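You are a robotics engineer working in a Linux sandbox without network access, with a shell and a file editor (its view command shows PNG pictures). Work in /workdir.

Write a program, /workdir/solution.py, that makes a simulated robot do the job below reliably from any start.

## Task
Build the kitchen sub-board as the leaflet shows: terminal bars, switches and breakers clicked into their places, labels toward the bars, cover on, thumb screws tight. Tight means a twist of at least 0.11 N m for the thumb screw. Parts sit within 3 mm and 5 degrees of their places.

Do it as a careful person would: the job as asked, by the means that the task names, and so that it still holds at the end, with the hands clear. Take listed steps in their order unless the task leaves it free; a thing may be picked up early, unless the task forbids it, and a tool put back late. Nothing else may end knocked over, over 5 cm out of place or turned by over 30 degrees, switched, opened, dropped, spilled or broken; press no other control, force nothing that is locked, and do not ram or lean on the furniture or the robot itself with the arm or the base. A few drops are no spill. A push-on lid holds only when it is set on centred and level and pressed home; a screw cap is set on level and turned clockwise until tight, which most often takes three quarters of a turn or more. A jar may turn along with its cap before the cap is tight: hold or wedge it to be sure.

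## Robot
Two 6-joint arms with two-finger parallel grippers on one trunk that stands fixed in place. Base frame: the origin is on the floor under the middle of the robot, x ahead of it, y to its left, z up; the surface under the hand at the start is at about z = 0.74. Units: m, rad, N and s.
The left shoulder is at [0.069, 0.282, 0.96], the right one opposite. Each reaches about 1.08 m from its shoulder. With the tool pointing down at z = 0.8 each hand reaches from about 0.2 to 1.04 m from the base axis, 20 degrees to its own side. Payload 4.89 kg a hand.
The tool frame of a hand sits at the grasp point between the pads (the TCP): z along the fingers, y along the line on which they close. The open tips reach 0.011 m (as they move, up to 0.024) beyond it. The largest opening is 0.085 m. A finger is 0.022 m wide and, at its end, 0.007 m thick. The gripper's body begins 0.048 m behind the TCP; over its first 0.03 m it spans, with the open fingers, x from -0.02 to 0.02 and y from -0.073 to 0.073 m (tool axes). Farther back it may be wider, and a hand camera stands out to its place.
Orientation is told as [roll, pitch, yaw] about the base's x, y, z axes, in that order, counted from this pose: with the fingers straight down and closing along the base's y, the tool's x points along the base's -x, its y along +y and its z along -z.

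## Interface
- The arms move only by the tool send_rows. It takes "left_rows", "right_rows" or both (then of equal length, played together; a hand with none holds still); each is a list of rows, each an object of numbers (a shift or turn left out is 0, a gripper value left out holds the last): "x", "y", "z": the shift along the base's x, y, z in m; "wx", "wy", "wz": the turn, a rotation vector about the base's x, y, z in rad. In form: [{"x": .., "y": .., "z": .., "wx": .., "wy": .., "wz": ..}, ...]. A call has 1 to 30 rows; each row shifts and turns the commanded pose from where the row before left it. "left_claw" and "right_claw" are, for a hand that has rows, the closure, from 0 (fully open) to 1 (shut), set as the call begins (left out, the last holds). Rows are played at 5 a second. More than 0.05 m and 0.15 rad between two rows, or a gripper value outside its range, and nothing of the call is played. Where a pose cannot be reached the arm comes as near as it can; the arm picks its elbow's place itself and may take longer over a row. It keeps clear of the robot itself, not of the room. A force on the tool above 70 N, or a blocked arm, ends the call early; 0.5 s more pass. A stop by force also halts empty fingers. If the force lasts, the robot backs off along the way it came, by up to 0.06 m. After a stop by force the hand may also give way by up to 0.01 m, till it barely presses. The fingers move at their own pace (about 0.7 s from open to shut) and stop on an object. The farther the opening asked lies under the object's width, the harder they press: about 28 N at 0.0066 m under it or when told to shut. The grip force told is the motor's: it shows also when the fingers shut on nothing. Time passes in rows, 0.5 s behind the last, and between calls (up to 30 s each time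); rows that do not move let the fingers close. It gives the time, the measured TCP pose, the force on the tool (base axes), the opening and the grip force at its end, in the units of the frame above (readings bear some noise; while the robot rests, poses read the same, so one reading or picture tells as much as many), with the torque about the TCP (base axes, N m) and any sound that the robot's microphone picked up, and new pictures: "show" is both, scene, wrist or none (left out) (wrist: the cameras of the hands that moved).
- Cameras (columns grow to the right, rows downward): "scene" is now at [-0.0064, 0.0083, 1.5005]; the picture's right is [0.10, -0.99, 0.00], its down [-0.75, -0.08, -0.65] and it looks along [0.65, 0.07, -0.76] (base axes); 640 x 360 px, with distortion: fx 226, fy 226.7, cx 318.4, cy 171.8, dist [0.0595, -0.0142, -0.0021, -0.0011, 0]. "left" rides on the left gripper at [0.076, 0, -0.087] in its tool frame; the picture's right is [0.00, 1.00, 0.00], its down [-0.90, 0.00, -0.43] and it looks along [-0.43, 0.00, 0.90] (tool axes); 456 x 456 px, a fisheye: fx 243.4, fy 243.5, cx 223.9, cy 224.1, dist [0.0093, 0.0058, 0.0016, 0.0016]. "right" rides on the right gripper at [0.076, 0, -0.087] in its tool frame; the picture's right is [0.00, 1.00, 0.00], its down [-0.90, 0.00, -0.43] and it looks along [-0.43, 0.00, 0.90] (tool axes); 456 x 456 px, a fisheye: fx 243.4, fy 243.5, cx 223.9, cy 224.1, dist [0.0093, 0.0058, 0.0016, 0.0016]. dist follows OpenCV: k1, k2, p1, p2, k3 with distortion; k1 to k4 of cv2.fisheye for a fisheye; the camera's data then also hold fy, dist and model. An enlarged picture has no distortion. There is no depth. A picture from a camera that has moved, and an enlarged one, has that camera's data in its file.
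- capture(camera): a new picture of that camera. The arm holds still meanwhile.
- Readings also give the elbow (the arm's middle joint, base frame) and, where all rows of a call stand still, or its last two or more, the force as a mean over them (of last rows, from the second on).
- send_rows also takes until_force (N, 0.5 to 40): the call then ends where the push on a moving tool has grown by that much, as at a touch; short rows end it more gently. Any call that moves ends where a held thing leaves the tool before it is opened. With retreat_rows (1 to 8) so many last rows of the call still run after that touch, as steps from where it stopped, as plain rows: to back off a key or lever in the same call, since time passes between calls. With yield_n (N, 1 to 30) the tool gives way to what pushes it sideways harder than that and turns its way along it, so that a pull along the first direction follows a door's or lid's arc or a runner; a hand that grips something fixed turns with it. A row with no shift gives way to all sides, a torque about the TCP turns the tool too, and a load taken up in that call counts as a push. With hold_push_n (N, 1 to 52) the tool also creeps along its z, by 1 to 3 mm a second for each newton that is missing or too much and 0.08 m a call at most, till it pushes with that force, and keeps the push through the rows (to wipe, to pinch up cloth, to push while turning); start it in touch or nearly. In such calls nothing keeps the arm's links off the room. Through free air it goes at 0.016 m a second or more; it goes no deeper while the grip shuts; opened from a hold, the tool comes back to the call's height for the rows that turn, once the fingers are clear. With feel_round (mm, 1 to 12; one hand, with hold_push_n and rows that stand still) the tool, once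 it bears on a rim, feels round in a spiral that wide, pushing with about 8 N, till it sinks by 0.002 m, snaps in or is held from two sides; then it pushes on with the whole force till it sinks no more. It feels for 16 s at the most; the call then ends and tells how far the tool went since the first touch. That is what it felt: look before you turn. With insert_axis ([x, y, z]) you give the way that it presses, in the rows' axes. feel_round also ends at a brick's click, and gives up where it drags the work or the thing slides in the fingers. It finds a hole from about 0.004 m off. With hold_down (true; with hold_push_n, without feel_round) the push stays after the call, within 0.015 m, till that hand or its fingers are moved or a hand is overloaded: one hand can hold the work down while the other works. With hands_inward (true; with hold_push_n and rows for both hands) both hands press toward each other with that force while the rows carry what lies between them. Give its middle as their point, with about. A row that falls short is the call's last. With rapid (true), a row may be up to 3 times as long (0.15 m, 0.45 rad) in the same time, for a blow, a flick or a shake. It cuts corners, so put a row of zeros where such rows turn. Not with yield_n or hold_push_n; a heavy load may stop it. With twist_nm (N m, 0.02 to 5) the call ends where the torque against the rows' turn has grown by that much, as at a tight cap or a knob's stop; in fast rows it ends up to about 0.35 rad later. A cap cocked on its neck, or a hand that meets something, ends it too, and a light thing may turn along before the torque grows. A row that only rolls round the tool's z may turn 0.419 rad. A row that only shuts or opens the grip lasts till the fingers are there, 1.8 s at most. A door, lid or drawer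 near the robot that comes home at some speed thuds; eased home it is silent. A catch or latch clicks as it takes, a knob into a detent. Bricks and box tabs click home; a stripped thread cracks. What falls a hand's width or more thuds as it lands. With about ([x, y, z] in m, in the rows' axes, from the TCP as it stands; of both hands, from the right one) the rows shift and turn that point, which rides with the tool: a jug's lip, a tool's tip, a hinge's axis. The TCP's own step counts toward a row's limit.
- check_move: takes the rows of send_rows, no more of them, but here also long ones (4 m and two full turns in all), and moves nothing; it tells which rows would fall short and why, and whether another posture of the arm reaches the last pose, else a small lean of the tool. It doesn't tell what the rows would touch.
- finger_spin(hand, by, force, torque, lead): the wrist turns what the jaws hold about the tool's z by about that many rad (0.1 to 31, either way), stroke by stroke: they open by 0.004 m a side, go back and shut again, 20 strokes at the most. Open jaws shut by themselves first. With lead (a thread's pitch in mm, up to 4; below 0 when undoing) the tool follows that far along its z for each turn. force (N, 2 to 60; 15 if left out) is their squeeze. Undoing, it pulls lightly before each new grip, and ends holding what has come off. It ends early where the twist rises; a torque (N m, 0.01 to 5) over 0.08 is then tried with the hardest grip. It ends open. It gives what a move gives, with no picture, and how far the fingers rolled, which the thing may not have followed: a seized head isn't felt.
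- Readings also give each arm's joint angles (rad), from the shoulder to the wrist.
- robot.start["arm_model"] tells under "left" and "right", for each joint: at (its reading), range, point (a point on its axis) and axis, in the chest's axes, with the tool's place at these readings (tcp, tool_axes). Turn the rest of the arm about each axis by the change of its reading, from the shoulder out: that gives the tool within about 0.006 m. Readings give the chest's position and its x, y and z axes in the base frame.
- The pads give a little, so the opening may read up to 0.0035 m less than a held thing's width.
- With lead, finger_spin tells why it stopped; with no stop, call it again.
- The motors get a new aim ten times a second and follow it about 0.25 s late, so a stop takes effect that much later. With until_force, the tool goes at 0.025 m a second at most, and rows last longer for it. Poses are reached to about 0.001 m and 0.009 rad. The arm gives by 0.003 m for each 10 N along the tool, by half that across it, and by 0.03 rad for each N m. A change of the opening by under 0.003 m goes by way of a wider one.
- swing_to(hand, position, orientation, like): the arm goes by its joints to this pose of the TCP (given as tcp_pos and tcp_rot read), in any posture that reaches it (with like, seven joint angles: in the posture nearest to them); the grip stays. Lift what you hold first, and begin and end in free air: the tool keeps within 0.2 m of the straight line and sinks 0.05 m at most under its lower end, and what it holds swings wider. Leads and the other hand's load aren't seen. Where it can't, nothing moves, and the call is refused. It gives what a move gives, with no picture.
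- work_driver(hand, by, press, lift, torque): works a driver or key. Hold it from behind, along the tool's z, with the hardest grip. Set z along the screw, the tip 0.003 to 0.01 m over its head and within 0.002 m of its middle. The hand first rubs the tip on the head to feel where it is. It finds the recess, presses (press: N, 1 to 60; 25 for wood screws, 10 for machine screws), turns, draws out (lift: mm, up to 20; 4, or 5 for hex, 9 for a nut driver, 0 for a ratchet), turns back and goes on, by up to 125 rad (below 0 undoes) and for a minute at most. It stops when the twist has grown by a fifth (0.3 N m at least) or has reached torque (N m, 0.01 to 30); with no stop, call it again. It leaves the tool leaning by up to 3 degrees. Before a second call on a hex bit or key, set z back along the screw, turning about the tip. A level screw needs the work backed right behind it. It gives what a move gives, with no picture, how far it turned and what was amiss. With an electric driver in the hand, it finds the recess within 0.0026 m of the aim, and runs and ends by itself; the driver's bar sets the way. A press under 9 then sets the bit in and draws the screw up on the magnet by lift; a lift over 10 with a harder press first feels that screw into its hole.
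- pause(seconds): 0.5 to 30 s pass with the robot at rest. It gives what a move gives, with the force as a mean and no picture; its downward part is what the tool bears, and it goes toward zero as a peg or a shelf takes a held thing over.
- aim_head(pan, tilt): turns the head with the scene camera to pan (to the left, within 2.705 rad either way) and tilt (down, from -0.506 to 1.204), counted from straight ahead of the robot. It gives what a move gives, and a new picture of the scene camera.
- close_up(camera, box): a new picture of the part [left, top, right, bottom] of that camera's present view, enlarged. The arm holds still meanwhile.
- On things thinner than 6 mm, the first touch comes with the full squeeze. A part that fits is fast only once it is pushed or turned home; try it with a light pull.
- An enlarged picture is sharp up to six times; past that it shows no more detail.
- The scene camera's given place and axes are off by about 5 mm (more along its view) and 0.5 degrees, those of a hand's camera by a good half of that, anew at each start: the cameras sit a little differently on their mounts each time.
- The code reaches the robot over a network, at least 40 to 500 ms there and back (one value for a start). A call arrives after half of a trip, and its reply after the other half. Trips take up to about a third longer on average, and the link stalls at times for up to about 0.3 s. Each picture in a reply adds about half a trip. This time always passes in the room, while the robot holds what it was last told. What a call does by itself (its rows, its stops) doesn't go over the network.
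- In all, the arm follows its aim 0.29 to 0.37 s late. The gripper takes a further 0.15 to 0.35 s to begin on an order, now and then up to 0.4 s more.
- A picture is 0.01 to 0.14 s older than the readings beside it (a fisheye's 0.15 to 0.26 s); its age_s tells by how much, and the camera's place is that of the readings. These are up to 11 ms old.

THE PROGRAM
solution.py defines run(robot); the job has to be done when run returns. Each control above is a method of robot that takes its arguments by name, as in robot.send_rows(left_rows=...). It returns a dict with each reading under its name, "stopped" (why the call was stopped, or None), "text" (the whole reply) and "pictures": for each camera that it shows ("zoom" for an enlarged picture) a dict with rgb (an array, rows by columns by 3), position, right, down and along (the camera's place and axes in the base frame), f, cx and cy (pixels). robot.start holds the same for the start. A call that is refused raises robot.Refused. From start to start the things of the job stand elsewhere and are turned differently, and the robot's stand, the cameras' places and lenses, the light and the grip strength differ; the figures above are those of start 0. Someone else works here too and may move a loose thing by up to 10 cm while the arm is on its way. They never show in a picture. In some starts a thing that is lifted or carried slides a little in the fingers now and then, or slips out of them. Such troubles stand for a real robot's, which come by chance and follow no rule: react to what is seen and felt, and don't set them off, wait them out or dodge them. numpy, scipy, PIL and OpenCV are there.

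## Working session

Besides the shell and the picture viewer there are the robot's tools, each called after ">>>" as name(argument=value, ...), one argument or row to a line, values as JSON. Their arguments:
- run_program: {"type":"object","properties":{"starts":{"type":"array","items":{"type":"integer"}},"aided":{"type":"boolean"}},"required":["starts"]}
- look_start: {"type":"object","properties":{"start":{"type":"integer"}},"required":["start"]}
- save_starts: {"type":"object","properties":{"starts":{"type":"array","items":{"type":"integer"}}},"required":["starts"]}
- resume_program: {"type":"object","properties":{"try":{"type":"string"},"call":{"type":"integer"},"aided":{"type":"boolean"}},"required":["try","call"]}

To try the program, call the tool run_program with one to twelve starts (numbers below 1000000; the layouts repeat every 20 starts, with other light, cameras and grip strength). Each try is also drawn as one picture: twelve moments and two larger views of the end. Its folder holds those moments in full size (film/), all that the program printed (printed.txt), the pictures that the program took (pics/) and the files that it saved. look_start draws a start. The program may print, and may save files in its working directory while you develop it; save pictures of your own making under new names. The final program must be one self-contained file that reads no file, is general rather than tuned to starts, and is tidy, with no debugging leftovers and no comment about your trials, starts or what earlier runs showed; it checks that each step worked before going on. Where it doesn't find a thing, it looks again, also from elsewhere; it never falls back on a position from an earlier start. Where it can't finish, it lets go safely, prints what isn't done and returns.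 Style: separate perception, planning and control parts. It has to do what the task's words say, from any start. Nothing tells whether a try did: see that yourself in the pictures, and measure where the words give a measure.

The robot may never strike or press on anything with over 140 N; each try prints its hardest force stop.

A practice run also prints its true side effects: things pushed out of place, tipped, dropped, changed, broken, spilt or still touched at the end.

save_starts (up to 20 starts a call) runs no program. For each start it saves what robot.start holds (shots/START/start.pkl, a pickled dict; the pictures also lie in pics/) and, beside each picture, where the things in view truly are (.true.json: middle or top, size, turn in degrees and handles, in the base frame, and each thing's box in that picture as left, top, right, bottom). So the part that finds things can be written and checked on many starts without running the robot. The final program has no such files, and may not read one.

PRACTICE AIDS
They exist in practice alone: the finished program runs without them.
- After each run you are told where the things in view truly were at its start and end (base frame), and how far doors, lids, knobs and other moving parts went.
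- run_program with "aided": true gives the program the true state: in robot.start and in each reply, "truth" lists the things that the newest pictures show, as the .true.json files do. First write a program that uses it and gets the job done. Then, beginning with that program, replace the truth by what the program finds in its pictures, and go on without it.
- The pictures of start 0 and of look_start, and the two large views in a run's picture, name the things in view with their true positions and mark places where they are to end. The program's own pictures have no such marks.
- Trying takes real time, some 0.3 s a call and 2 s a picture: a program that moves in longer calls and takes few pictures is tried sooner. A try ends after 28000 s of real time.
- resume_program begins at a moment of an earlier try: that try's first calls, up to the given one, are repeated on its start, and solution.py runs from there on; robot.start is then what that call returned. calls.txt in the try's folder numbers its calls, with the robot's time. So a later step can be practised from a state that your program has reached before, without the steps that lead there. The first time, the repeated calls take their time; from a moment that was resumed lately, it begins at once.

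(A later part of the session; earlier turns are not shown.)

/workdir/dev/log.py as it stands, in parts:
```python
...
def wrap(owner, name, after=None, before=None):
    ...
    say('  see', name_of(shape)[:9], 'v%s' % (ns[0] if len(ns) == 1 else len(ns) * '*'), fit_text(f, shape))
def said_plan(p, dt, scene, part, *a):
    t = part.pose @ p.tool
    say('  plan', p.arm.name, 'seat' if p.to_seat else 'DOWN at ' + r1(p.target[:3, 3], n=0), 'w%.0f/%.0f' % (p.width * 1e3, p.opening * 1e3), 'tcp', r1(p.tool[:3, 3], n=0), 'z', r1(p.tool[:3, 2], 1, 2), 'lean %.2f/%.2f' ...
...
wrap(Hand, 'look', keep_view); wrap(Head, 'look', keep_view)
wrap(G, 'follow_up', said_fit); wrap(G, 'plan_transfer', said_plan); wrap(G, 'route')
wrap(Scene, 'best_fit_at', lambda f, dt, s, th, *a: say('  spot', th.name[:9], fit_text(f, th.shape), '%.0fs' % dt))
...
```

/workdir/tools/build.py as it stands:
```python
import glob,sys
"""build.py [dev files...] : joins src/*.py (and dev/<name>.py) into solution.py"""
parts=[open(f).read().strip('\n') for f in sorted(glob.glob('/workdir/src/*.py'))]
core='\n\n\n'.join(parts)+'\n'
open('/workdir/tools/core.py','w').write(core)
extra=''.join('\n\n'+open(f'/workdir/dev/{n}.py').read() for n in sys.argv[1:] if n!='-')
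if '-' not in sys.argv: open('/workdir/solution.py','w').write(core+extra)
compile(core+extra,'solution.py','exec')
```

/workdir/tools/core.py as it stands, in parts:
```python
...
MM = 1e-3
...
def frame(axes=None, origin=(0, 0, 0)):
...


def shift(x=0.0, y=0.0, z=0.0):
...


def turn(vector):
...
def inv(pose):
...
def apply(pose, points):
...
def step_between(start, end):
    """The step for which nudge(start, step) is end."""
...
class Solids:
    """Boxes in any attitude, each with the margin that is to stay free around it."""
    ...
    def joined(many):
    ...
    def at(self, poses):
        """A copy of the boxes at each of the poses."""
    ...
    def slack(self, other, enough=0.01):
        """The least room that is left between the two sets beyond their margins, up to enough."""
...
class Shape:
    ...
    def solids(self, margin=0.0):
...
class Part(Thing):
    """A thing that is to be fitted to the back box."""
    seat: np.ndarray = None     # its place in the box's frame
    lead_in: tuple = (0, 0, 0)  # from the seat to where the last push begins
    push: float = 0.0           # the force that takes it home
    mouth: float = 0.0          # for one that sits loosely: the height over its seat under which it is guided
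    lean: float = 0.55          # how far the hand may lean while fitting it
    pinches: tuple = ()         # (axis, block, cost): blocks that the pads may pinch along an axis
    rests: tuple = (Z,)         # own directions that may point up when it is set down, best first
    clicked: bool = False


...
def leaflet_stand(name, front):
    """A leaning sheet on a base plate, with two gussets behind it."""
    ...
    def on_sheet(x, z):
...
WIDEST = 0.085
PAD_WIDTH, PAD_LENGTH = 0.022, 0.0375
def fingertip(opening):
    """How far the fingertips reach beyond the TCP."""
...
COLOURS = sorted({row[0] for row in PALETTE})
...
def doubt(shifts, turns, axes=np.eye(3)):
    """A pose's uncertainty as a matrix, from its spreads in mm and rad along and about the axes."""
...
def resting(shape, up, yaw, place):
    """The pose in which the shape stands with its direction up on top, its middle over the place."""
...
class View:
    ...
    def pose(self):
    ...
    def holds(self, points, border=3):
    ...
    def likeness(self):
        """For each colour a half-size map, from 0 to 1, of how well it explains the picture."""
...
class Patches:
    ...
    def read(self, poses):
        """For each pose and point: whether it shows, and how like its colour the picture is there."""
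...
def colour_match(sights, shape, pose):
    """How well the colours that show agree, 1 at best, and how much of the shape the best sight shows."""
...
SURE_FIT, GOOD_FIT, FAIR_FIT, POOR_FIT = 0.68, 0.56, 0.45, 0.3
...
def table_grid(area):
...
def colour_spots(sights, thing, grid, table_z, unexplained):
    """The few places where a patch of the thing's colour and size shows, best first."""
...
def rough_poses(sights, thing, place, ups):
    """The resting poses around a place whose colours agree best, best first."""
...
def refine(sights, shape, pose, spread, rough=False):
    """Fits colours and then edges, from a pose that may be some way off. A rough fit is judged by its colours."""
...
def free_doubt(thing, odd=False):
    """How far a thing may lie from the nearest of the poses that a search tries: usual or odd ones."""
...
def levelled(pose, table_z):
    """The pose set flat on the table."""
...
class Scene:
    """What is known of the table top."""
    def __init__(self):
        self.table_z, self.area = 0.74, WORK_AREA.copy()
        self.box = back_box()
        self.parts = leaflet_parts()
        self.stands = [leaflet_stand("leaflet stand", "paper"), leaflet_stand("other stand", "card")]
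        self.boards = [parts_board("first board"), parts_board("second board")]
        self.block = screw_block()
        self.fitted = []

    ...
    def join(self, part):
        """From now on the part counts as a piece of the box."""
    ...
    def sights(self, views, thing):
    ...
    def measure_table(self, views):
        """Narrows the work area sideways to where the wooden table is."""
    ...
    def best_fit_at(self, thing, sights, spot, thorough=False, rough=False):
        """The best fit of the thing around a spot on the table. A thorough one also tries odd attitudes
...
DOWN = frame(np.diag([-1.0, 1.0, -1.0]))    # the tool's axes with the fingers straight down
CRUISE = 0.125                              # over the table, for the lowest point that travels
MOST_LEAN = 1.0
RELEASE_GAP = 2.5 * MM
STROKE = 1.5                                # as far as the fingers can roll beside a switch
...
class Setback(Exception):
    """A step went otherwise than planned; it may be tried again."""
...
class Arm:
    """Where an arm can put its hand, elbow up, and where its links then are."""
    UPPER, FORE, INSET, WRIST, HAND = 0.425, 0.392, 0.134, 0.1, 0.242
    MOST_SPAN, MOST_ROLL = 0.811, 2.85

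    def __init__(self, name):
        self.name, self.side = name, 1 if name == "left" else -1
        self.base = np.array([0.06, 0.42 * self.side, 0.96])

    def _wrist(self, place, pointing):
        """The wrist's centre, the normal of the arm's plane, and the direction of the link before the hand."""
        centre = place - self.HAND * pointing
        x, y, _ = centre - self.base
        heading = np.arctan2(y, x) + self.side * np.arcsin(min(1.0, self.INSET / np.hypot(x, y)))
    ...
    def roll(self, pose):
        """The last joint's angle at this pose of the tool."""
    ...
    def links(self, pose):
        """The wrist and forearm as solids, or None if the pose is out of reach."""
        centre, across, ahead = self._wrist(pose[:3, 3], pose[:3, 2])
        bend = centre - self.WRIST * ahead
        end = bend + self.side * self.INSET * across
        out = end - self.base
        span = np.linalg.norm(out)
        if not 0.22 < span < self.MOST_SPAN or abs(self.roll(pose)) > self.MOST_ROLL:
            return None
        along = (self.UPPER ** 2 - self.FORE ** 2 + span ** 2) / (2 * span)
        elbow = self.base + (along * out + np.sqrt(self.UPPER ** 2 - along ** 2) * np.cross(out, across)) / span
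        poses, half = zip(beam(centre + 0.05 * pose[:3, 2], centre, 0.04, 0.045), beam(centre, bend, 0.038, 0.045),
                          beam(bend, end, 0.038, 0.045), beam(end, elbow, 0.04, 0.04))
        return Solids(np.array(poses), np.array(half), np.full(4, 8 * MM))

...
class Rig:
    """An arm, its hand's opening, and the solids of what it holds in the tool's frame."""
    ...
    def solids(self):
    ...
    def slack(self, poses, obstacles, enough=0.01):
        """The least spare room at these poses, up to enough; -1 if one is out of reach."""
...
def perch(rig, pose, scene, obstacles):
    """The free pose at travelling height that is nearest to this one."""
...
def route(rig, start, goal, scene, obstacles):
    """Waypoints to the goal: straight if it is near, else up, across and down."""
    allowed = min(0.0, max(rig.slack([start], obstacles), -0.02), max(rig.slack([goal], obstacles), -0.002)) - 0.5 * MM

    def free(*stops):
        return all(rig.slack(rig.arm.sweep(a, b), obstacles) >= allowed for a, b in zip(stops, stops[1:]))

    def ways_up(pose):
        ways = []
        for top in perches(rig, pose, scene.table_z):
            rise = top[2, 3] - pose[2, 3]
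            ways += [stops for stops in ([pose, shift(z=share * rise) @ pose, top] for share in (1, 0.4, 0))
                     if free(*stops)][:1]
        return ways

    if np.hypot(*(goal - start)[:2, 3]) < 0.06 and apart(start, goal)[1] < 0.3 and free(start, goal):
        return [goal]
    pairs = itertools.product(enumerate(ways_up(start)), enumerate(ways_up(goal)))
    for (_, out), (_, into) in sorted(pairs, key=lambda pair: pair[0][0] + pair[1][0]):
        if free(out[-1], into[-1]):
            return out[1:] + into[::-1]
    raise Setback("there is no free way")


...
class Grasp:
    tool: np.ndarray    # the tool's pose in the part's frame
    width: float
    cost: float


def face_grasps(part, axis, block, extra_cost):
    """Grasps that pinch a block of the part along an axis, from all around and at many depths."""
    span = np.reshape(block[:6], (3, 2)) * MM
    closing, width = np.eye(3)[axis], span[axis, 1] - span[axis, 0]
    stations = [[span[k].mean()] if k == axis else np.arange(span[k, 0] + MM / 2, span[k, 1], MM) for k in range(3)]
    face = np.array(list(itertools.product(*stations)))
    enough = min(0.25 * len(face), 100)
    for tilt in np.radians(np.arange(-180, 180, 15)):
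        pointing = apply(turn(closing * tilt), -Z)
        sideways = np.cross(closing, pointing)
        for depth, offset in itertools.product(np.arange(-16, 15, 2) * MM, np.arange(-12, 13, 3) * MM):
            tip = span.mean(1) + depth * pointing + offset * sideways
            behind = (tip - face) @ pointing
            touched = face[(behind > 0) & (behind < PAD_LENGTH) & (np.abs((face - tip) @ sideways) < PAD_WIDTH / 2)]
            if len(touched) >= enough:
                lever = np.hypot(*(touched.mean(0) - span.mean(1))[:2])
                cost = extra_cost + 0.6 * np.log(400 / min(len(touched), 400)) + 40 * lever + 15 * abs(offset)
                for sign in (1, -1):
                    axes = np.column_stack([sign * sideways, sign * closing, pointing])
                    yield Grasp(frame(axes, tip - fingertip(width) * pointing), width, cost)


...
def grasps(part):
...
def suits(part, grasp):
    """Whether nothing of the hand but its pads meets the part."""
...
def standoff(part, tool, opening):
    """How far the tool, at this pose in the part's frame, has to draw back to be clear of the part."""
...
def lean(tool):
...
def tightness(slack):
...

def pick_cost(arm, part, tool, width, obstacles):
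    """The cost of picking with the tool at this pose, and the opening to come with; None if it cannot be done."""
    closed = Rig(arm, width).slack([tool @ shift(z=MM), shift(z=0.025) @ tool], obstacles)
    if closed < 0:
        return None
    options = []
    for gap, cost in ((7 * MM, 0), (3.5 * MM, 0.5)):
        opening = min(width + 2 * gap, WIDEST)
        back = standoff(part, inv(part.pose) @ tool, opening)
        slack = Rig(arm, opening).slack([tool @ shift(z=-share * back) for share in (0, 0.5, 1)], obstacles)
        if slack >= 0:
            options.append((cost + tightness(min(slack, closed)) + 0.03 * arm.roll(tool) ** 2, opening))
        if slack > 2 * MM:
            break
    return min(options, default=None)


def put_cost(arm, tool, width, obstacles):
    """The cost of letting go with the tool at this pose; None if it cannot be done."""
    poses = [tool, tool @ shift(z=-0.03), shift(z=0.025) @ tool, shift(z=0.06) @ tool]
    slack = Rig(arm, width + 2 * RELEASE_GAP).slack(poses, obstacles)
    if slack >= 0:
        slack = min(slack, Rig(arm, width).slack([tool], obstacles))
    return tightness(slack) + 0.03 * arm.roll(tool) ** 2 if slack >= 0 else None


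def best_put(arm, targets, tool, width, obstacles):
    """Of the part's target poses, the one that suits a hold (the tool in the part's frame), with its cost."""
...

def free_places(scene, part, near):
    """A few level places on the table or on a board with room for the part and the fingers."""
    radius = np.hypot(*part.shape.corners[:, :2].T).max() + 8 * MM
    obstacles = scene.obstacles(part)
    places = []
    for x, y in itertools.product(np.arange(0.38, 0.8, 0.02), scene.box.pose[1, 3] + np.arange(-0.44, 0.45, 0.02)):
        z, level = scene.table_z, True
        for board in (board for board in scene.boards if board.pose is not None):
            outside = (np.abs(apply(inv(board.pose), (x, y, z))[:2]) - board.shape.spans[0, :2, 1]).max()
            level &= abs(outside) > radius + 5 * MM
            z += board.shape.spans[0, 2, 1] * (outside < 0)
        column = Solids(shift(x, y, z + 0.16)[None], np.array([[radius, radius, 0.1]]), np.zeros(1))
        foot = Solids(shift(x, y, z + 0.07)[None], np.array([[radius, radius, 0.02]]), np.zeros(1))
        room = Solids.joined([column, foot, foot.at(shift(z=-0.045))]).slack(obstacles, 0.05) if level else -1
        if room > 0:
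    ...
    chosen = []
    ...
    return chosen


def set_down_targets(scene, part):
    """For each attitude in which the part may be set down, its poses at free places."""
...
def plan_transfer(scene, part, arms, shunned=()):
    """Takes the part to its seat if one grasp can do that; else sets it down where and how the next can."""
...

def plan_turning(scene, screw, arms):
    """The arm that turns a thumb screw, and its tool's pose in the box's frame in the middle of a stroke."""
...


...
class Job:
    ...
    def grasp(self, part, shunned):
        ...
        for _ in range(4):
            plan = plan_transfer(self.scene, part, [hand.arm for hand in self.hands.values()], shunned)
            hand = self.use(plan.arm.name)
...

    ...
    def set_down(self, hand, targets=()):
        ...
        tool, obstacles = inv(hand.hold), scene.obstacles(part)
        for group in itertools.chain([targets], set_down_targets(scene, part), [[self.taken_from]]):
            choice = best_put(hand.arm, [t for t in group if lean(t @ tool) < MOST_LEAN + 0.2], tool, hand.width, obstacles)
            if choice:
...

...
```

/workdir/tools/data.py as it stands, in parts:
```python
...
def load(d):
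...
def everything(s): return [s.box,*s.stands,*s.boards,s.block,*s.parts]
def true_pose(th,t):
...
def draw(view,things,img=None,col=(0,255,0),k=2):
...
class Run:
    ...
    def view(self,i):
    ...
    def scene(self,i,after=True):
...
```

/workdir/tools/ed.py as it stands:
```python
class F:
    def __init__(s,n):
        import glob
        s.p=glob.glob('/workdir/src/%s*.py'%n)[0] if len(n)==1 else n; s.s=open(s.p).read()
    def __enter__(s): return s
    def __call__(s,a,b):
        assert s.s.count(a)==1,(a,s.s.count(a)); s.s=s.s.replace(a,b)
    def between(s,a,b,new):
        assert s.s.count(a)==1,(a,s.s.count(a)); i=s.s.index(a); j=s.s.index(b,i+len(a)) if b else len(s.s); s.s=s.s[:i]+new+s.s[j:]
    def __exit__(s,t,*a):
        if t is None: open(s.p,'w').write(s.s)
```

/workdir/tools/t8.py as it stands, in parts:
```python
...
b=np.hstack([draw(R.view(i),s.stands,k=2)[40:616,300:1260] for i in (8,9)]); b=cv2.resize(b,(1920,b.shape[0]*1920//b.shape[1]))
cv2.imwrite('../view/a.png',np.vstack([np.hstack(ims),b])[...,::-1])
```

```bash
cd /workdir/tools; export OMP_NUM_THREADS=1 OPENBLAS_NUM_THREADS=1; cat > t14.py <<'EOF'
from data import *
O=pickle.load(open('../runs/020_start402/reach.pkl','rb'))
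res=[]
for name,way,r in O:
    a=Arm(name); L=a.links(way[-1]); other=np.array([0.06,-0.42*a.side,0.96])
    best=[]
    for x,y in ((0.2,0.2),(0.15,0.25),(0.25,0.2)):
        S=Solids(shift(x-0.3,-a.side*(y+0.2),1.2)[None],np.array([[0.3,0.2,0.4]]),np.zeros(1))
        best.append(min(Rig(a,0.085).slack([w],S,0.1) for w in way))
    res.append((best[0],best[1],best[2],name,r['text'][:40]!='every row is in reach',way[-1][:3,3],a._wrist(way[-1][:3,3],way[-1][:3,2])[0]))
res.sort(key=lambda x:x[0])
for i,x in enumerate(res):
    if x[4] or i<30: print(i,'%.3f %.3f %.3f'%x[:3],*x[3:])
EOF
python t14.py; sort o0.txt o1.txt | tr -d '\000' | grep -v e0 | grep -v '^40'
```

```text
0 -0.086 -0.021 -0.132 right True [0.33 0.18 1.  ] [0.22 0.31 1.17]
1 -0.081 -0.031 -0.131 right True [0.35 0.35 0.78] [0.22 0.46 0.95]
2 -0.081 -0.021 -0.093 left True [ 0.36 -0.22  1.  ] [ 0.18 -0.22  1.17]
3 -0.079 -0.014 -0.125 left True [ 0.32 -0.26  0.9 ] [ 0.21 -0.27  1.11]
4 -0.078 -0.028 -0.128 right True [0.4  0.37 0.78] [0.23 0.39 0.95]
5 -0.078 -0.028 -0.128 left True [ 0.34 -0.35  0.78] [ 0.22 -0.47  0.95]
6 -0.077 -0.011 -0.123 right True [0.33 0.27 1.  ] [0.22 0.3  1.21]
7 -0.053 0.000 -0.077 left False [ 0.38 -0.17  0.9 ] [ 0.22 -0.21  1.07]
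8 -0.050 0.002 -0.100 left True [ 0.37 -0.3   0.78] [ 0.26 -0.35  0.99]
9 -0.047 0.003 -0.097 right True [0.39 0.25 0.9 ] [0.26 0.37 1.07]
10 -0.043 0.025 -0.066 left False [ 0.37 -0.27  0.9 ] [ 0.22 -0.19  1.07]
11 -0.038 0.012 -0.088 left True [ 0.39 -0.36  0.78] [ 0.28 -0.37  0.99]
12 -0.033 0.017 -0.083 right False [0.4  0.26 1.  ] [0.28 0.38 1.17]
13 -0.023 0.027 -0.073 right False [0.44 0.26 1.  ] [0.29 0.35 1.17]
14 -0.019 0.031 -0.069 left True [ 0.47 -0.31  0.78] [ 0.3  -0.35  0.95]
15 -0.012 0.038 -0.012 right False [0.32 0.02 1.  ] [0.2  0.14 1.17]
16 -0.008 0.060 -0.051 right False [0.45 0.19 1.  ] [0.29 0.25 1.17]
17 -0.006 0.063 -0.049 right False [0.45 0.33 1.  ] [0.29 0.26 1.17]
18 0.001 0.070 -0.042 left False [ 0.46 -0.27  0.78] [ 0.29 -0.24  0.95]
19 0.006 0.056 -0.044 right False [0.39 0.18 0.9 ] [0.32 0.34 1.07]
20 0.007 0.077 -0.024 right False [0.33 0.17 0.9 ] [0.21 0.05 1.07]
21 0.011 0.061 -0.039 left False [ 0.33 -0.36  1.  ] [ 0.33 -0.36  1.24]
22 0.020 0.070 -0.030 right False [0.32 0.28 0.9 ] [0.31 0.16 1.11]
23 0.021 0.071 0.021 right False [0.35 0.07 1.  ] [0.18 0.11 1.17]
24 0.025 0.076 0.025 right False [ 0.34 -0.02  0.9 ] [0.22 0.1  1.07]
25 0.031 0.093 -0.018 right False [0.53 0.27 1.  ] [0.36 0.29 1.17]
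26 0.037 0.091 -0.009 right False [0.34 0.18 0.9 ] [0.21 0.08 1.07]
27 0.037 0.100 -0.007 left False [ 0.36 -0.3   0.78] [ 0.28 -0.14  0.95]
28 0.039 0.089 -0.009 left False [ 0.47 -0.22  1.  ] [ 0.31 -0.17  1.17]
29 0.040 0.098 -0.009 left False [ 0.39 -0.01  0.78] [ 0.3  -0.16  0.95]
100     0    -3    0.2 c0.83 |     3     3   -0.4 c0.72 |     2     1   -0.1 |     1     0   -0.3 35s
101     4    -7    0.2 c0.80 |    -2     5   -0.0 c0.78 |     2    -0    0.3 |     1     0   -0.0 35s
102     2     2    0.3 c0.76 |    -0    -0    0.1 c0.70 |     1     1    0.2 |     0     1   -0.1 56s
103     1    -2    0.9 c0.79 |     3     4    0.6 c0.80 |     2     0    0.1 |     1    -1   -0.1 34s
104    -4     2    0.2 c0.82 |    -2     4    1.4 c0.74 |     1     1    0.2 |     0     1   -0.1 80s
105    -1    -2    0.2 c0.76 |    -2     1   -0.5 c0.76 |     2     1    0.2 |     1    -0   -0.1 39s
106     1    -2   -0.2 c0.78 |     4     1    0.1 c0.75 |     2    -0   -0.4 |     1     0   -0.2 99s
107     4    -4   -0.5 c0.75 |     4    -2   -0.6 c0.74 |     1    -0   -0.4 |     1    -1   -0.1 78s
108     2     3    0.7 c0.77 |     2     5    0.4 c0.70 |     1    -1   -0.3 |     0     1   -0.1 53s
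109    -1    -2   -0.3 c0.83 |    -4     3    0.1 c0.79 |     2     1    0.5 |     1    -1   -0.2 46s
110     3    -2    0.2 c0.82 |     0    -2   -0.7 c0.81 |     3     1    0.5 |     2    -1    0.1 94s
111    -0     3   -0.6 c0.81 |    -1     2    0.5 c0.78 |     2     0   -0.6 |     1    -1    0.0 75s
113    -1    12    0.2 c0.81 |     1    10    1.7 c0.71 |     2     1   -0.1 |     1     1    0.0 60s
410     1     5    1.7 c0.82 |     3     4    0.1 c0.83 |     3    -0    0.5 |     1    -1    0.1 84s
411    -2     4   -0.3 c0.78 |    -2     7    0.7 c0.73 |     1    -1   -0.4 |     0    -1   -0.0 61s
412     5     0    0.1 c0.81 |     8    -1   -0.3 c0.53 |     4     1   -0.0 |     1     3   -0.1 91s
414     2    -2    0.1 c0.81 |     3     1   -0.2 c0.74 |     2    -1   -0.0 |     2     0    0.0 57s
418     2     1   -0.3 c0.81 |     2     3   -0.0 c0.80 |     1     0   -0.1 |    -0     1   -0.0 59s
```

```bash
cd /workdir; export OMP_NUM_THREADS=1 OPENBLAS_NUM_THREADS=1; PYTHONPATH=tools python - <<'EOF'
from ed import F
with F('e') as r:
    r('''    MOST_SPAN, MOST_ROLL = 0.811, 2.85
''','''    MOST_SPAN, MOST_ROLL = 0.811, 2.85
    OTHERS_ROOM = 0.29      # around the other arm's shoulder
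''')
    r('''        if not 0.22 < span < self.MOST_SPAN or abs(self.roll(pose)) > self.MOST_ROLL:
            return None
''','''        crowding = np.hypot(*(centre - self.base * (1, -1, 1))[:2]) < self.OTHERS_ROOM
        if crowding or not 0.22 < span < self.MOST_SPAN or abs(self.roll(pose)) > self.MOST_ROLL:
            return None
''')
    r('''    pairs = itertools.product(enumerate(ways_up(start)), enumerate(ways_up(goal)))
''','''    ways_out = ways_up(start) or [[start, perch(rig, start, scene, obstacles)]]
    pairs = itertools.product(enumerate(ways_out), enumerate(ways_up(goal)))
''')
    r.between('def pick_cost(','def put_cost','''def pick_cost(arm, part, pose, grasp, obstacles):
    """The cost of picking the part from this pose, and the opening to come with; None if it cannot be done."""
    tool = pose @ grasp.tool
    closed = Rig(arm, grasp.width).slack([tool @ shift(z=MM), shift(z=0.025) @ tool], obstacles)
    if closed < 0:
        return None
    options = []
    for gap, cost in ((7 * MM, 0), (3.5 * MM, 0.5)):
        opening = min(grasp.width + 2 * gap, WIDEST)
        back = standoff(part, grasp.tool, opening)
        slack = Rig(arm, opening).slack([tool @ shift(z=-share * back) for share in (0, 0.5, 1)], obstacles)
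        if slack >= 0:
            options.append((cost + tightness(min(slack, closed)) + 0.03 * arm.roll(tool) ** 2, opening))
        if slack > 2 * MM:
            break
    return min(options, default=None)


''')
    r.between('def free_places(','def plan_turning','''def free_places(scene, part):
    """A few level places on the table or on a board with room for the part and the fingers, best first."""
    radius = np.hypot(*part.shape.corners[:, :2].T).max() + 8 * MM
    obstacles, near = scene.obstacles(part), (part.middle + scene.box.middle) / 2
    places = []
    for x, y in itertools.product(np.arange(0.36, 0.8, 0.02), scene.box.pose[1, 3] + np.arange(-0.44, 0.45, 0.02)):
        z, level = scene.table_z, scene.area[0, 1] + 2 * radius < y < scene.area[1, 1] - 2 * radius
        for board in (board for board in scene.boards if board.pose is not None):
            outside = (np.abs(apply(inv(board.pose), (x, y, z))[:2]) - board.shape.spans[0, :2, 1]).max()
            level &= abs(outside) > radius + 5 * MM
            z += board.shape.spans[0, 2, 1] * (outside < 0)
        column = Solids(shift(x, y, z + 0.2)[None], np.array([[radius, radius, 0.1]]), np.zeros(1))
        foot = Solids(shift(x, y, z + 0.06)[None], np.array([[radius, radius, 0.048]]), np.zeros(1))
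        above = Solids(*(values[obstacles.poses[:, 2, 3] > z] for values in vars(obstacles).values()))
        room = Solids.joined([column, foot]).slack(above, 0.07) if level else -1
        if room > 0:
            places.append((np.hypot(x - near[0], y - near[1]) + abs(x - 0.55) - 6 * room, (x, y, z)))
    chosen = []
    for _, place in sorted(places):
        if len(chosen) < 4 and all(np.hypot(*np.subtract(place, other)[:2]) > 0.1 for other in chosen):
            chosen.append(place)
    return chosen


def turned_around(part, up, place):
    """The poses in which the part may rest at the place with that direction up."""
    return [resting(part.shape, up, yaw, np.array(place)) for yaw in np.arange(12) * np.pi / 6]


def level_spin(part, pose):
    """The turn of a round part about its axis that makes its y axis level."""
    slope_x, slope_y = pose[2, :2]
    if not part.is_round or np.hypot(slope_x, slope_y) < 0.3:
        return frame()
    return turn(Z * np.arctan2(slope_y, slope_x))


def clears_ground(part, pose, options):
    """For each grasp, whether the fingertips stay over the ground that the part rests on at this pose."""
    tools = pose @ np.array([grasp.tool for grasp in options])
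    tips = tools[:, 2, 3] + tools[:, 2, 2] * [grasp.reach for grasp in options]
    return tips - np.abs(tools[:, 2, 0]) * PAD_WIDTH / 2 > apply(pose, part.shape.corners)[:, 2].min()


@dataclass
class Goal:
    """Poses that a part may be taken to; they differ by turns about the upright."""
    targets: list
    is_seat: bool = False
    puts: dict = field(default_factory=dict)    # best_put for each (arm, grasp) that has been tried


@dataclass
class Transfer:
    """How a part is to be picked and where it then goes."""
    cost: float
    arm: Arm
    tool: np.ndarray    # the tool's pose in the part's frame
    width: float
    opening: float
    target: np.ndarray
    to_seat: bool


class Planner:
    """Finds the way of a part to its seat that takes the fewest regrasps."""

    def __init__(self, scene, part, arms):
        self.scene, self.part, self.arms = scene, part, arms
        self.obstacles = scene.obstacles(part)
        self.seat = Goal([scene.box.pose @ part.seat @ spin for spin in part.spins], is_seat=True)
        self.stopovers = {}

    def _queue(self, pose, goal, shunned):
        """The (cost, arm, spin, grasp) with which the hand leans no more than it may, cheapest first."""
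        part, options = self.part, grasps(self.part)
        tools = np.array([grasp.tool for grasp in options])
        put_lean = lean(goal.targets[0] @ tools)
        costs = np.array([grasp.cost for grasp in options]) + (3 if goal.is_seat else 1) * put_lean ** 2
        costs += 0.4 * goal.is_seat * (tools[:, :2, 0] @ part.lead_in[:2] < 0)  # the camera sees more from the free side
        can_put = (put_lean < (part.lean if goal.is_seat else MOST_LEAN)) & clears_ground(part, goal.targets[0], options)
        queue = []
        for spin in (level_spin(part, pose) @ spin for spin in part.spins):
            picks = pose @ spin @ tools
            fine = np.flatnonzero(can_put & (lean(picks) < MOST_LEAN) & clears_ground(part, pose @ spin, options))
            totals = costs + lean(picks) ** 2
            for failed in shunned:
                totals += 2 * (np.abs(picks[:, :3, 1] @ failed[:3, 1]) > 0.9) * (picks[:, :3, 2] @ failed[:3, 2] > 0.95)
            for arm in self.arms:
                crossing = 0.7 * (arm.side * (pose[1, 3] - self.scene.box.pose[1, 3]) < 0)
                queue += [(totals[k] + crossing, arm, spin, options[k]) for k in fine]
        return sorted(queue, key=lambda entry: entry[0])

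    def best_transfer(self, pose, goal, shunned=(), choices=30):
        """The cheapest of the first few transfers from the pose to the goal that can be done, or None."""
        found, hopeless = [], set()
        for cost, arm, spin, grasp in self._queue(pose, goal, shunned):
            if len(found) >= choices or any(cost > transfer.cost for transfer in found):
                break
            bearing = arm, id(spin), grasp.tool[:3, :3].tobytes()
            if bearing in hopeless or goal.puts.get((arm, grasp), True) is None or not suits(self.part, grasp):
                continue
            pick = pick_cost(arm, self.part, pose @ spin, grasp, self.obstacles)
            if not pick:
                drawn_back = pose @ spin @ grasp.tool @ shift(z=-0.015)
                if Rig(arm, grasp.width).slack([drawn_back], self.obstacles) < -6 * MM:
                    hopeless.add(bearing)
                continue
            if (arm, grasp) not in goal.puts:
                goal.puts[arm, grasp] = best_put(arm, goal.targets, grasp.tool, grasp.width, self.obstacles)
            if goal.puts[arm, grasp]:
                put, target = goal.puts[arm, grasp]
                found.append(Transfer(cost + pick[0] + put, arm, spin @ grasp.tool, grasp.width, pick[1],
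                                      target @ inv(spin), goal.is_seat))
        return min(found, key=lambda transfer: transfer.cost, default=None)

    def _stopover(self, regrasps, rest, place):
        """The poses at the place from which the part gets to its seat with so many regrasps. Those are
        preferred from which it also does when it ends up turned a little."""
        poses = turned_around(self.part, self.part.rests[rest], place)
        onward = list(self.goals(regrasps - 1, [place]))
        good = np.array([any(self.best_transfer(pose, goal, choices=1) for goal in onward) for pose in poses])
        safe = good & np.roll(good, 1) & np.roll(good, -1)
        return Goal(list(itertools.compress(poses, safe if safe.any() else good)))

    def goals(self, regrasps, places):
        """Where the part may be taken so that it gets to its seat with so many regrasps."""
        if not regrasps:
            yield self.seat
            return
        for key in itertools.product([regrasps], range(len(self.part.rests)), places):
            if key not in self.stopovers:
                self.stopovers[key] = self._stopover(*key)
            if self.stopovers[key].targets:
                yield self.stopovers[key]

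    def first_transfer(self, shunned):
        places = []
        for regrasps in range(MOST_REGRASPS + 1):
            for goal in self.goals(regrasps, places):
                transfer = self.best_transfer(self.part.pose, goal, shunned)
                if transfer:
                    return transfer
            places = places or free_places(self.scene, self.part)
        raise Setback("there is no way to grasp it")


''')
    r('''    width: float
    cost: float

''','''    width: float
    reach: float        # of the fingertips beyond the TCP
    cost: float

''')
    r('''                    yield Grasp(frame(axes, tip - fingertip(width) * pointing), width, cost)''','''                    yield Grasp(frame(axes, tip - reach * pointing), width, reach, cost)''')
    r('''    enough = min(0.25 * len(face), 100)
''','''    enough, reach = min(0.25 * len(face), 100), fingertip(width)
''')
    r('''MOST_LEAN = 1.0
''','''MOST_LEAN, MOST_REGRASPS = 1.0, 2
''')
with F('g') as r:
    r('''plan = plan_transfer(self.scene, part, [hand.arm for hand in self.hands.values()], shunned)''','''plan = Planner(self.scene, part, [hand.arm for hand in self.hands.values()]).first_transfer(shunned)''')
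    r('''        for group in itertools.chain([targets], set_down_targets(scene, part), [[self.taken_from]]):
''','''        others = [turned_around(part, *rest) for rest in itertools.product(part.rests, free_places(scene, part))]
        for group in (targets, *others, [self.taken_from]):
''')
EOF
python - <<'EOF'
s=open('/workdir/dev/log.py').read()
s=s.replace("def said_plan(p, dt, scene, part, *a):\n","def said_plan(p, dt, planner, *a):\n    part = planner.part\n").replace("wrap(G, 'plan_transfer', said_plan)","wrap(Planner, 'first_transfer', said_plan)")
open('/workdir/dev/log.py','w').write(s)
EOF
python tools/build.py -; cd tools; ls ../runs/009_start100 ../runs/010_start112; cat > tplan.py <<'EOF'
from data import *
OTHER={0:(1.1,-.362),1:(1.1,-.362),10:(1.15,-.461),12:(1.15,-.262),6:(1.1,-.362)}
arms=[Arm('left'),Arm('right')]
def layout(k):
    d=glob.glob('/workdir/runs/0*_start%d'%(100+k))[0]; P=pickle.load(open(d+'/found.pkl','rb')); s=Scene()
    log,truth,start=pickle.load(open(d+'/log.pkl','rb')); T={t['name']:t for t in truth}
    for t in everything(s): t.pose=P[t.name]
    T.setdefault('spares box leaflet',dict(centre=[*OTHER.get(k,(0,0)),0.8725],yaw=0))
    for st,n in zip(s.stands,('sub-board leaflet','spares box leaflet')): st.pose=true_pose(st,T[n])
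    return s
def check_routes(s,p,plan):
    a=plan.arm; ob=s.obstacles(); home=shift(0.42,0.64*a.side,1.09)@DOWN; ready=p.pose@plan.tool@shift(z=-standoff(p,plan.tool,plan.opening))
    rig=Rig(a,0.085); top=perch(rig,ready,s,ob); route(rig,home,top,s,ob); route(Rig(a,plan.opening),top,ready,s,ob)
    rig=Rig(a,plan.width,p.shape.solids(2*MM).at(inv(plan.tool))); ob=s.obstacles(p); up=shift(z=0.025)@p.pose@plan.tool
    top=perch(rig,plan.target@plan.tool,s,ob); route(rig,up,top,s,ob)
    if not plan.to_seat: route(rig,top,shift(z=0.015)@plan.target@plan.tool,s,ob)
def solve(s,p,verbose=False):
    out=[]; 
    for i in range(4):
        t0=time.time()
        try: plan=Planner(s,p,arms).first_transfer(()); dt=time.time()-t0; check_routes(s,p,plan)
        except Setback as e: out.append('!! %s %.0fs'%(e,time.time()-t0)); return False,out
        t=p.pose@plan.tool
        out.append('%s%s w%.0f/%.0f l%.1f/%.1f c%.1f %.0fs'%(plan.arm.name[0],'' if plan.to_seat else ' DOWN%s up%.0f'%(np.round(plan.target[:2,3],2),plan.target[2,2]),plan.width*1e3,plan.opening*1e3,lean(t),lean(plan.target@plan.tool),plan.cost,dt))
        p.pose=plan.target
        if plan.to_seat: return True,out
    return False,out
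if __name__=='__main__':
  for k in map(int,sys.argv[1:]):
    s=layout(k); t0=time.time(); lines=[]
    for p in s.parts:
        if p.pose is None: lines.append('%s: unknown'%p.name); s.join(p); continue
        ok,out=solve(s,p)
        if not ok or len(out)>1 or 'l0.0/0.0' not in out[0] or float(out[0].split(' c')[1].split()[0])>1.8: lines.append('%s: %s'%(p.name[:8],' > '.join(out)))
        s.join(p)
    for sc in s.parts[-2:]:
        try: plan_turning(s,sc,arms)
        except Setback as e: lines.append('!! turning')
    print('== %d %.0fs'%(k,time.time()-t0),*lines,sep='\n  ',flush=True)
EOF
sort o0.txt o1.txt | tr -d '\000' | grep -v e0 | grep '^11[2-9]'; ps aux | grep t9 | wc -l; timeout 500 python tplan.py 7 4 2 12 0
```

```text
../runs/009_start100:
cal.pkl
calls.txt
film
film.png
found.pkl
log.pkl
pics
printed.txt
solution.py
stand.pkl

../runs/010_start112:
cal.pkl
calls.txt
film
film.png
found.pkl
log.pkl
pics
printed.txt
solution.py
stand.pkl
112     5    -1    0.6 c0.82 |    -8    49   13.5 c0.59 |     3     0    0.0 |    -8    49   13.5 99s
113    -1    12    0.2 c0.81 |     1    10    1.7 c0.71 |     2     1   -0.1 |     1     1    0.0 60s
114     5    -9    0.1 c0.80 |   -14    68   25.1 c0.64 |     1     0    0.1 |   -14    68   25.1 56s
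115    -2    -4   -0.3 c0.86 |    -4    -0   -0.2 c0.81 |     1    -0    0.3 |     1     0   -0.2 76s
116    -1   -11   -0.3 c0.80 |    -1     0    0.4 c0.72 |     1     0    0.2 |     1     1    0.0 30s
117    -0     4   -0.6 c0.77 |    -3     1   -0.3 c0.74 |     2    -0    0.3 |     1    -1   -0.1 80s
118     9     5    2.9 c0.66 |     0     7    0.4 c0.75 |     1     0    0.2 |     1     2    0.7 69s
119    -0    -6   -0.1 c0.83 |    -3     3   -0.1 c0.65 |     1    -0    0.4 |     1     1   -0.1 75s
1
== 7 74s
  main swi: r DOWN[ 0.74 -0.08] up0 w45/59 l0.3/0.3 c1.2 21s > r DOWN[ 0.74 -0.11] up1 w45/59 l0.8/0.8 c2.8 1s > r w45/59 l0.0/0.0 c0.5 0s
  trip swi: r w45/59 l0.2/0.0 c0.2 2s
  second t: l w18/32 l0.1/0.0 c0.7 2s
== 4 75s
  blue ter: l w60/74 l0.3/0.3 c2.6 4s
  green te: l w14/28 l0.1/0.0 c1.2 4s
  first th: l DOWN[0.59 0.28] up0 w18/32 l0.1/0.0 c1.2 11s > l w18/32 l0.8/0.8 c4.2 5s
  second t: l w18/32 l0.9/0.8 c4.4 5s
== 2 60s
  main swi: r w45/59 l0.2/0.0 c0.1 2s
  trip swi: r DOWN[ 0.39 -0.13] up0 w45/59 l0.0/0.0 c0.2 15s > r DOWN[ 0.36 -0.09] up1 w45/59 l0.8/0.8 c1.6 2s > r w45/59 l0.0/0.0 c0.6 0s
  first th: l w18/32 l0.1/0.0 c0.7 1s
== 12 75s
  main swi: r w45/59 l0.2/0.0 c0.4 1s
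  trip swi: r DOWN[0.76 0.07] up0 w45/59 l0.5/0.3 c0.9 12s > l DOWN[0.76 0.11] up1 w45/59 l0.8/0.8 c2.3 2s > r w45/59 l0.0/0.0 c0.2 0s
  first th: l w18/32 l0.1/0.0 c0.9 8s
  second t: l DOWN[0.63 0.41] up0 w18/32 l0.1/0.0 c0.8 7s > l w18/32 l0.8/0.8 c4.1 3s
== 0 95s
  green te: l w14/28 l0.1/0.0 c1.2 2s
  trip swi: r DOWN[0.43 0.02] up0 w45/59 l0.1/0.0 c0.2 11s > r DOWN[0.46 0.04] up1 w45/59 l0.8/0.8 c1.5 1s > r w45/59 l0.0/0.0 c0.1 0s
  first th: l w18/25 l0.1/0.0 c2.4 35s
  second t: l w18/32 l0.2/0.0 c0.7 1s
```

```bash
cd /workdir/tools; export OMP_NUM_THREADS=1 OPENBLAS_NUM_THREADS=1; cat > t15.py <<'EOF'
from data import *
import core
rows=[]
for tag,c in (('112',(1.15,-.262)),('114',(1.05,-.312))):
    views,cams,T=load(glob.glob('/workdir/runs/010_start'+tag)[0])
    for cam in cams.values(): cam.correction=frame()
    s=Scene(); s.measure_table(views[:8]); s.box.pose=true_pose(s.box,T['back box']); s.stands[0].pose=true_pose(s.stands[0],T['leaflet stand'])
    st=s.stands[1]; P=shift(*c,0.74); sights=s.sights(views,st)
    print('true',colour_match(sights,st.shape,P))
    f=refine(sights,st.shape,P,free_doubt(st),True); print(step_between(P,f.pose)*1e3,f.colours)
    g=table_grid(s.area)
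    for spot in colour_spots(sights,st,g[g[:,0,0]>0.7],0.74,True)[:2]:
        near=[x for x in sights if x.view.holds(np.r_[spot,0.87],-130)]
        print(spot,[views.index(x.view) for x in near])
        for p in rough_poses(near,st,np.r_[spot,0.74],st.ups):
            f=refine(near,st.shape,p,free_doubt(st),True); print('  ',step_between(P,p)[[0,1,5]],step_between(P,f.pose)[[0,1,5]],'%.2f'%f.colours)
    st.pose=P
    rows.append(np.hstack([cv2.resize(draw(views[i],s.stands,k=1),(360,360)) for i in (5,6)]+[cv2.resize(draw(views[i],s.stands,k=1),(640,360)) for i in (9,)]+[np.dstack([cv2.resize((views[9].likeness[COLOURS.index('paper')]*255).astype(np.uint8),(640,360))]*3)]))
cv2.imwrite('../view/a.png',np.vstack(rows)[...,::-1])
EOF
python t15.py
```

```text
true (np.float64(0.5538812031512369), np.float64(0.9999999999609681))
[ 4.61  0.49  2.37 -1.92 -0.12 -3.1 ] 0.5414607945750756
[ 1.05 -0.23] [0, 1, 2, 3, 5, 7, 8, 9]
   [-0.01  0.    0.  ] [ 0.  0. -0.] 0.54
   [-0.06 -0.02  2.72] [-0.05  0.01  2.98] 0.35
   [-0.01  0.05  0.63] [-0.01  0.06  0.29] 0.57
   [-0.08 -0.02  2.09] [-0.08 -0.02  2.23] 0.37
[0.84 0.16] [0, 2, 5, 6, 7, 8, 9]
   [-0.19  0.46  1.88] [-0.17  0.47  1.93] 0.42
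   [-0.21  0.51  1.05] [-0.17  0.49  1.1 ] 0.33
   [-0.19  0.39  2.51] [-0.13  0.4   2.47] 0.26
   [-0.19  0.42  0.42] [-0.12  0.43  0.52] 0.19
true (np.float64(0.6437324657489322), np.float64(0.9999999999545425))
[ 4.    0.64  1.65 -1.04  2.26 -0.92] 0.6303499273485305
[ 1.   -0.29] [0, 1, 3, 5, 7, 8, 9]
   [-0.   -0.01  0.  ] [ 0.  0. -0.] 0.63
   [-0.05  0.09  0.63] [-0.03  0.06  0.47] 0.62
   [-0.15  0.06  1.88] [-0.12  0.09  1.72] 0.54
   [-0.03 -0.05  2.72] [-0.   -0.02  3.02] 0.41
[1.01 0.57] [0, 2, 4, 6, 8, 9]
   [-0.11  1.    2.51] [-0.13  1.01  2.55] 0.45
   [-0.14  1.    1.68] [-0.14  1.02  1.67] 0.36
   [0.06 1.   3.14] [0.08 1.08 3.04] 0.49
   [-0.14  1.    1.05] [-0.11  1.02  0.94] 0.26
```

View /workdir/view/a.png

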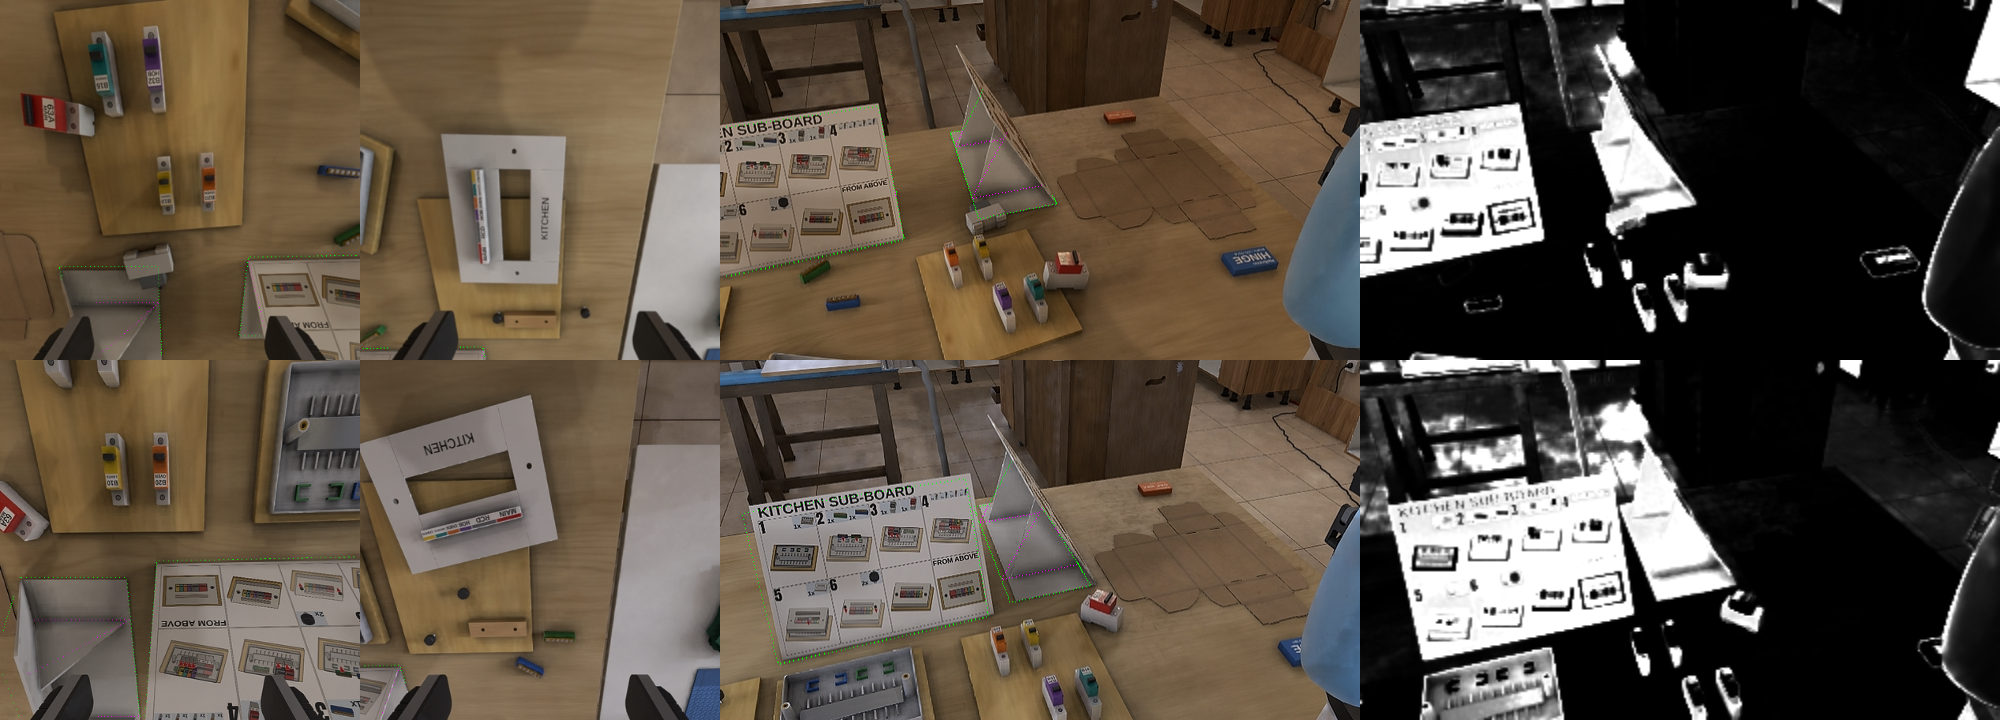

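```bash
cd /workdir; export OMP_NUM_THREADS=1 OPENBLAS_NUM_THREADS=1; PYTHONPATH=tools python - <<'EOF'
from ed import F
with F('a') as r:
    r('''    """A thing made of flat convex panels (corners, front colour, back colour). The blocks only enclose it."""''','''    """A thing of one colour made of flat convex panels, given by their corners. The blocks only enclose it."""''')
    r('''        self.panels = [np.array(panel[0], float) * MM for panel in panels]
        self.colours = np.array([colour for panel in panels for colour in panel[1:]] + ["nothing"])
''','''        self.panels = [np.array(panel, float) * MM for panel in panels]
''')
    r('''            inward, height = np.cross(normal, sides), (eye - corners[0]) @ normal
            run = -height / (rays @ normal + 1e-12)
            met = ((eye + run[:, None] * rays) @ inward.T > (corners * inward).sum(1)).all(1) & (run > 0) & (run < depth)
            depth[met], piece[met] = run[met], 2 * index + (height < 0)
''','''            inward = np.cross(normal, sides)
            run = (corners[0] - eye) @ normal / (rays @ normal + 1e-12)
            met = ((eye + run[:, None] * rays) @ inward.T > (corners * inward).sum(1)).all(1)
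            met &= (run > 0) & (run < depth)
            depth[met], piece[met] = run[met], index
''')
with F('b') as r:
    r('def leaflet_stand(name, front):','def leaflet_stand(name):')
    r.between('    panels = [([on_sheet(-half, 0)','    blocks = [(-half, half, -foot','''    panels = [[on_sheet(-half, 0), on_sheet(half, 0), on_sheet(half, top), on_sheet(-half, top)],
              [(-half, -foot, 1), (half, -foot, 1), (half, foot, 1), (-half, foot, 1)],
              *([on_sheet(x, 0), (x, foot - 4, 0), on_sheet(x, gusset)] for x in (-126, 126))]
''')
with F('c') as r:
    r('''    ("card", (-0.018, -0.070, 0.12), (0.012, 0.025, 0.25)),
''','')
    r('''    ("paper", (-0.033, -0.104, 0.22)''','''    ("paper", (-0.022, -0.078, 0.15), (0.010, 0.020, 0.30)),
    ("paper", (-0.033, -0.104, 0.22)''')
with F('d') as r:
    r('[leaflet_stand("leaflet stand", "paper"), leaflet_stand("other stand", "card")]','[leaflet_stand("leaflet stand"), leaflet_stand("other stand")]')
    r('''            fit = refine(self.sights(views, stand), stand.shape, levelled(stand.pose, self.table_z),
                         doubt((8, 8, 0.3), (0.001, 0.001, 0.03)))
            if fit.merit > GOOD_FIT:
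''','''            sights, pose = self.sights(views, stand), levelled(stand.pose, self.table_z)
            fit = refine(sights, stand.shape, pose, doubt((8, 8, 0.3), (0.001, 0.001, 0.03)))
            if fit.merit < GOOD_FIT:
                fit = self.best_fit_at(stand, sights, pose[:2, 3])
            if fit.merit > GOOD_FIT:
''')
EOF
python tools/build.py -; cd tools; (python t9.py 112 114 412 400 > o0.txt 2>&1 &) ; python t9.py 407 118 119 414 > o1.txt 2>&1; sleep 20; cat o0.txt o1.txt
```

```text
400     3    -0   -0.6 c0.75 |   -17    70 -165.0 c0.59 |     3     0   -0.2 |     1     1 -179.9 81s
412     5    -0    0.1 c0.81 |     0    -2  179.6 c0.65 |     4     1   -0.0 |   -13     2   -0.0 87s
407    -0    10   -0.1 c0.81 |     1    15    0.9 c0.73 |     2    -1   -0.4 |     1     5    0.1 32s
414     2    -2    0.1 c0.82 |     3     1   -0.3 c0.76 |     2    -1   -0.0 |     2     0    0.0 44s
118    -2     2    0.2 c0.80 |    -0     7    0.2 c0.76 |     1     0    0.2 |     1     1    0.5 36s
119    -0    -6   -0.1 c0.82 |    -2     4   -0.1 c0.72 |     1    -0    0.4 |     1     1   -0.1 45s
```

```bash
cd /workdir; for s in 401 405 408 410 411 414 418; do echo "== $s"; awk '/== fitting the cover/,0' runs/019_start$s/log.txt | grep -E "== |push (True|False)|!!" | awk '/==/{printf "\n  %s %s:",$6,$7} /push/{printf " %s", ($4=="True"?"T":"f")} /!!/{printf " [%s]",$0}'; echo; echo " pops: $(grep -c 'pop' runs/019_start$s/log.txt) snaps: $(grep -c snap runs/019_start$s/log.txt) falsepush: $(awk '/== fitting the cover/{exit} /push False/{n++} END{print n+0}' runs/019_start$s/log.txt)"; tail -1 runs/019_start$s/log.txt; done; awk '/== tightening the first/,0' runs/019_start418/log.txt | grep twist | cut -c1-170 | awk 'NR<3 || /stop|row|of/' | head -20
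```

```text
== 401

  cover : [273   735 !! insert it slipped in the fingers] T
  first thumb: T
  second thumb: T
  first thumb:
  second thumb:
 pops: 0 snaps: 8 falsepush: 0
528  1389 cpu 393 wall 2732
== 405

  cover : T
  first thumb: T
  second thumb: T
  first thumb:
  second thumb:
 pops: 0 snaps: 8 falsepush: 0
460  1159 cpu 319 wall 2381
== 408

  cover : f f f T
  first thumb: T
  second thumb: T
  first thumb:
  second thumb:
 pops: 0 snaps: 8 falsepush: 0
485  1190 cpu 373 wall 2588
== 410

  cover : f T
  first thumb: T
  second thumb: T
  first thumb:
  second thumb:
 pops: 0 snaps: 8 falsepush: 0
477  1179 cpu 342 wall 2507
== 411

  cover : f f T
  first thumb: T
  second thumb: T
  first thumb:
  second thumb:
 pops: 0 snaps: 8 falsepush: 0
553  1423 cpu 414 wall 2772
== 414

  cover : T
  first thumb: f T
  second thumb: T
  first thumb:
  second thumb:
 pops: 0 snaps: 8 falsepush: 0
468  1256 cpu 375 wall 2585
== 418

  cover : T
  first thumb: T
  second thumb: T
  first thumb:
  second thumb:
 pops: 0 snaps: 8 falsepush: 2
472  1206 cpu 331 wall 2517
340   829     l 10 {'twist_nm': 0.16, 'left_claw': 1.0} [450.1 38.4 839.0] F [-11 -4 4] Tz 0.01 w18.9 g39  
342   835     l 10 {'twist_nm': 0.16, 'left_claw': 1.0} [450.2 39.1 838.1] F [-5 -1 1] Tz 0.04 w18.7 g39  
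```

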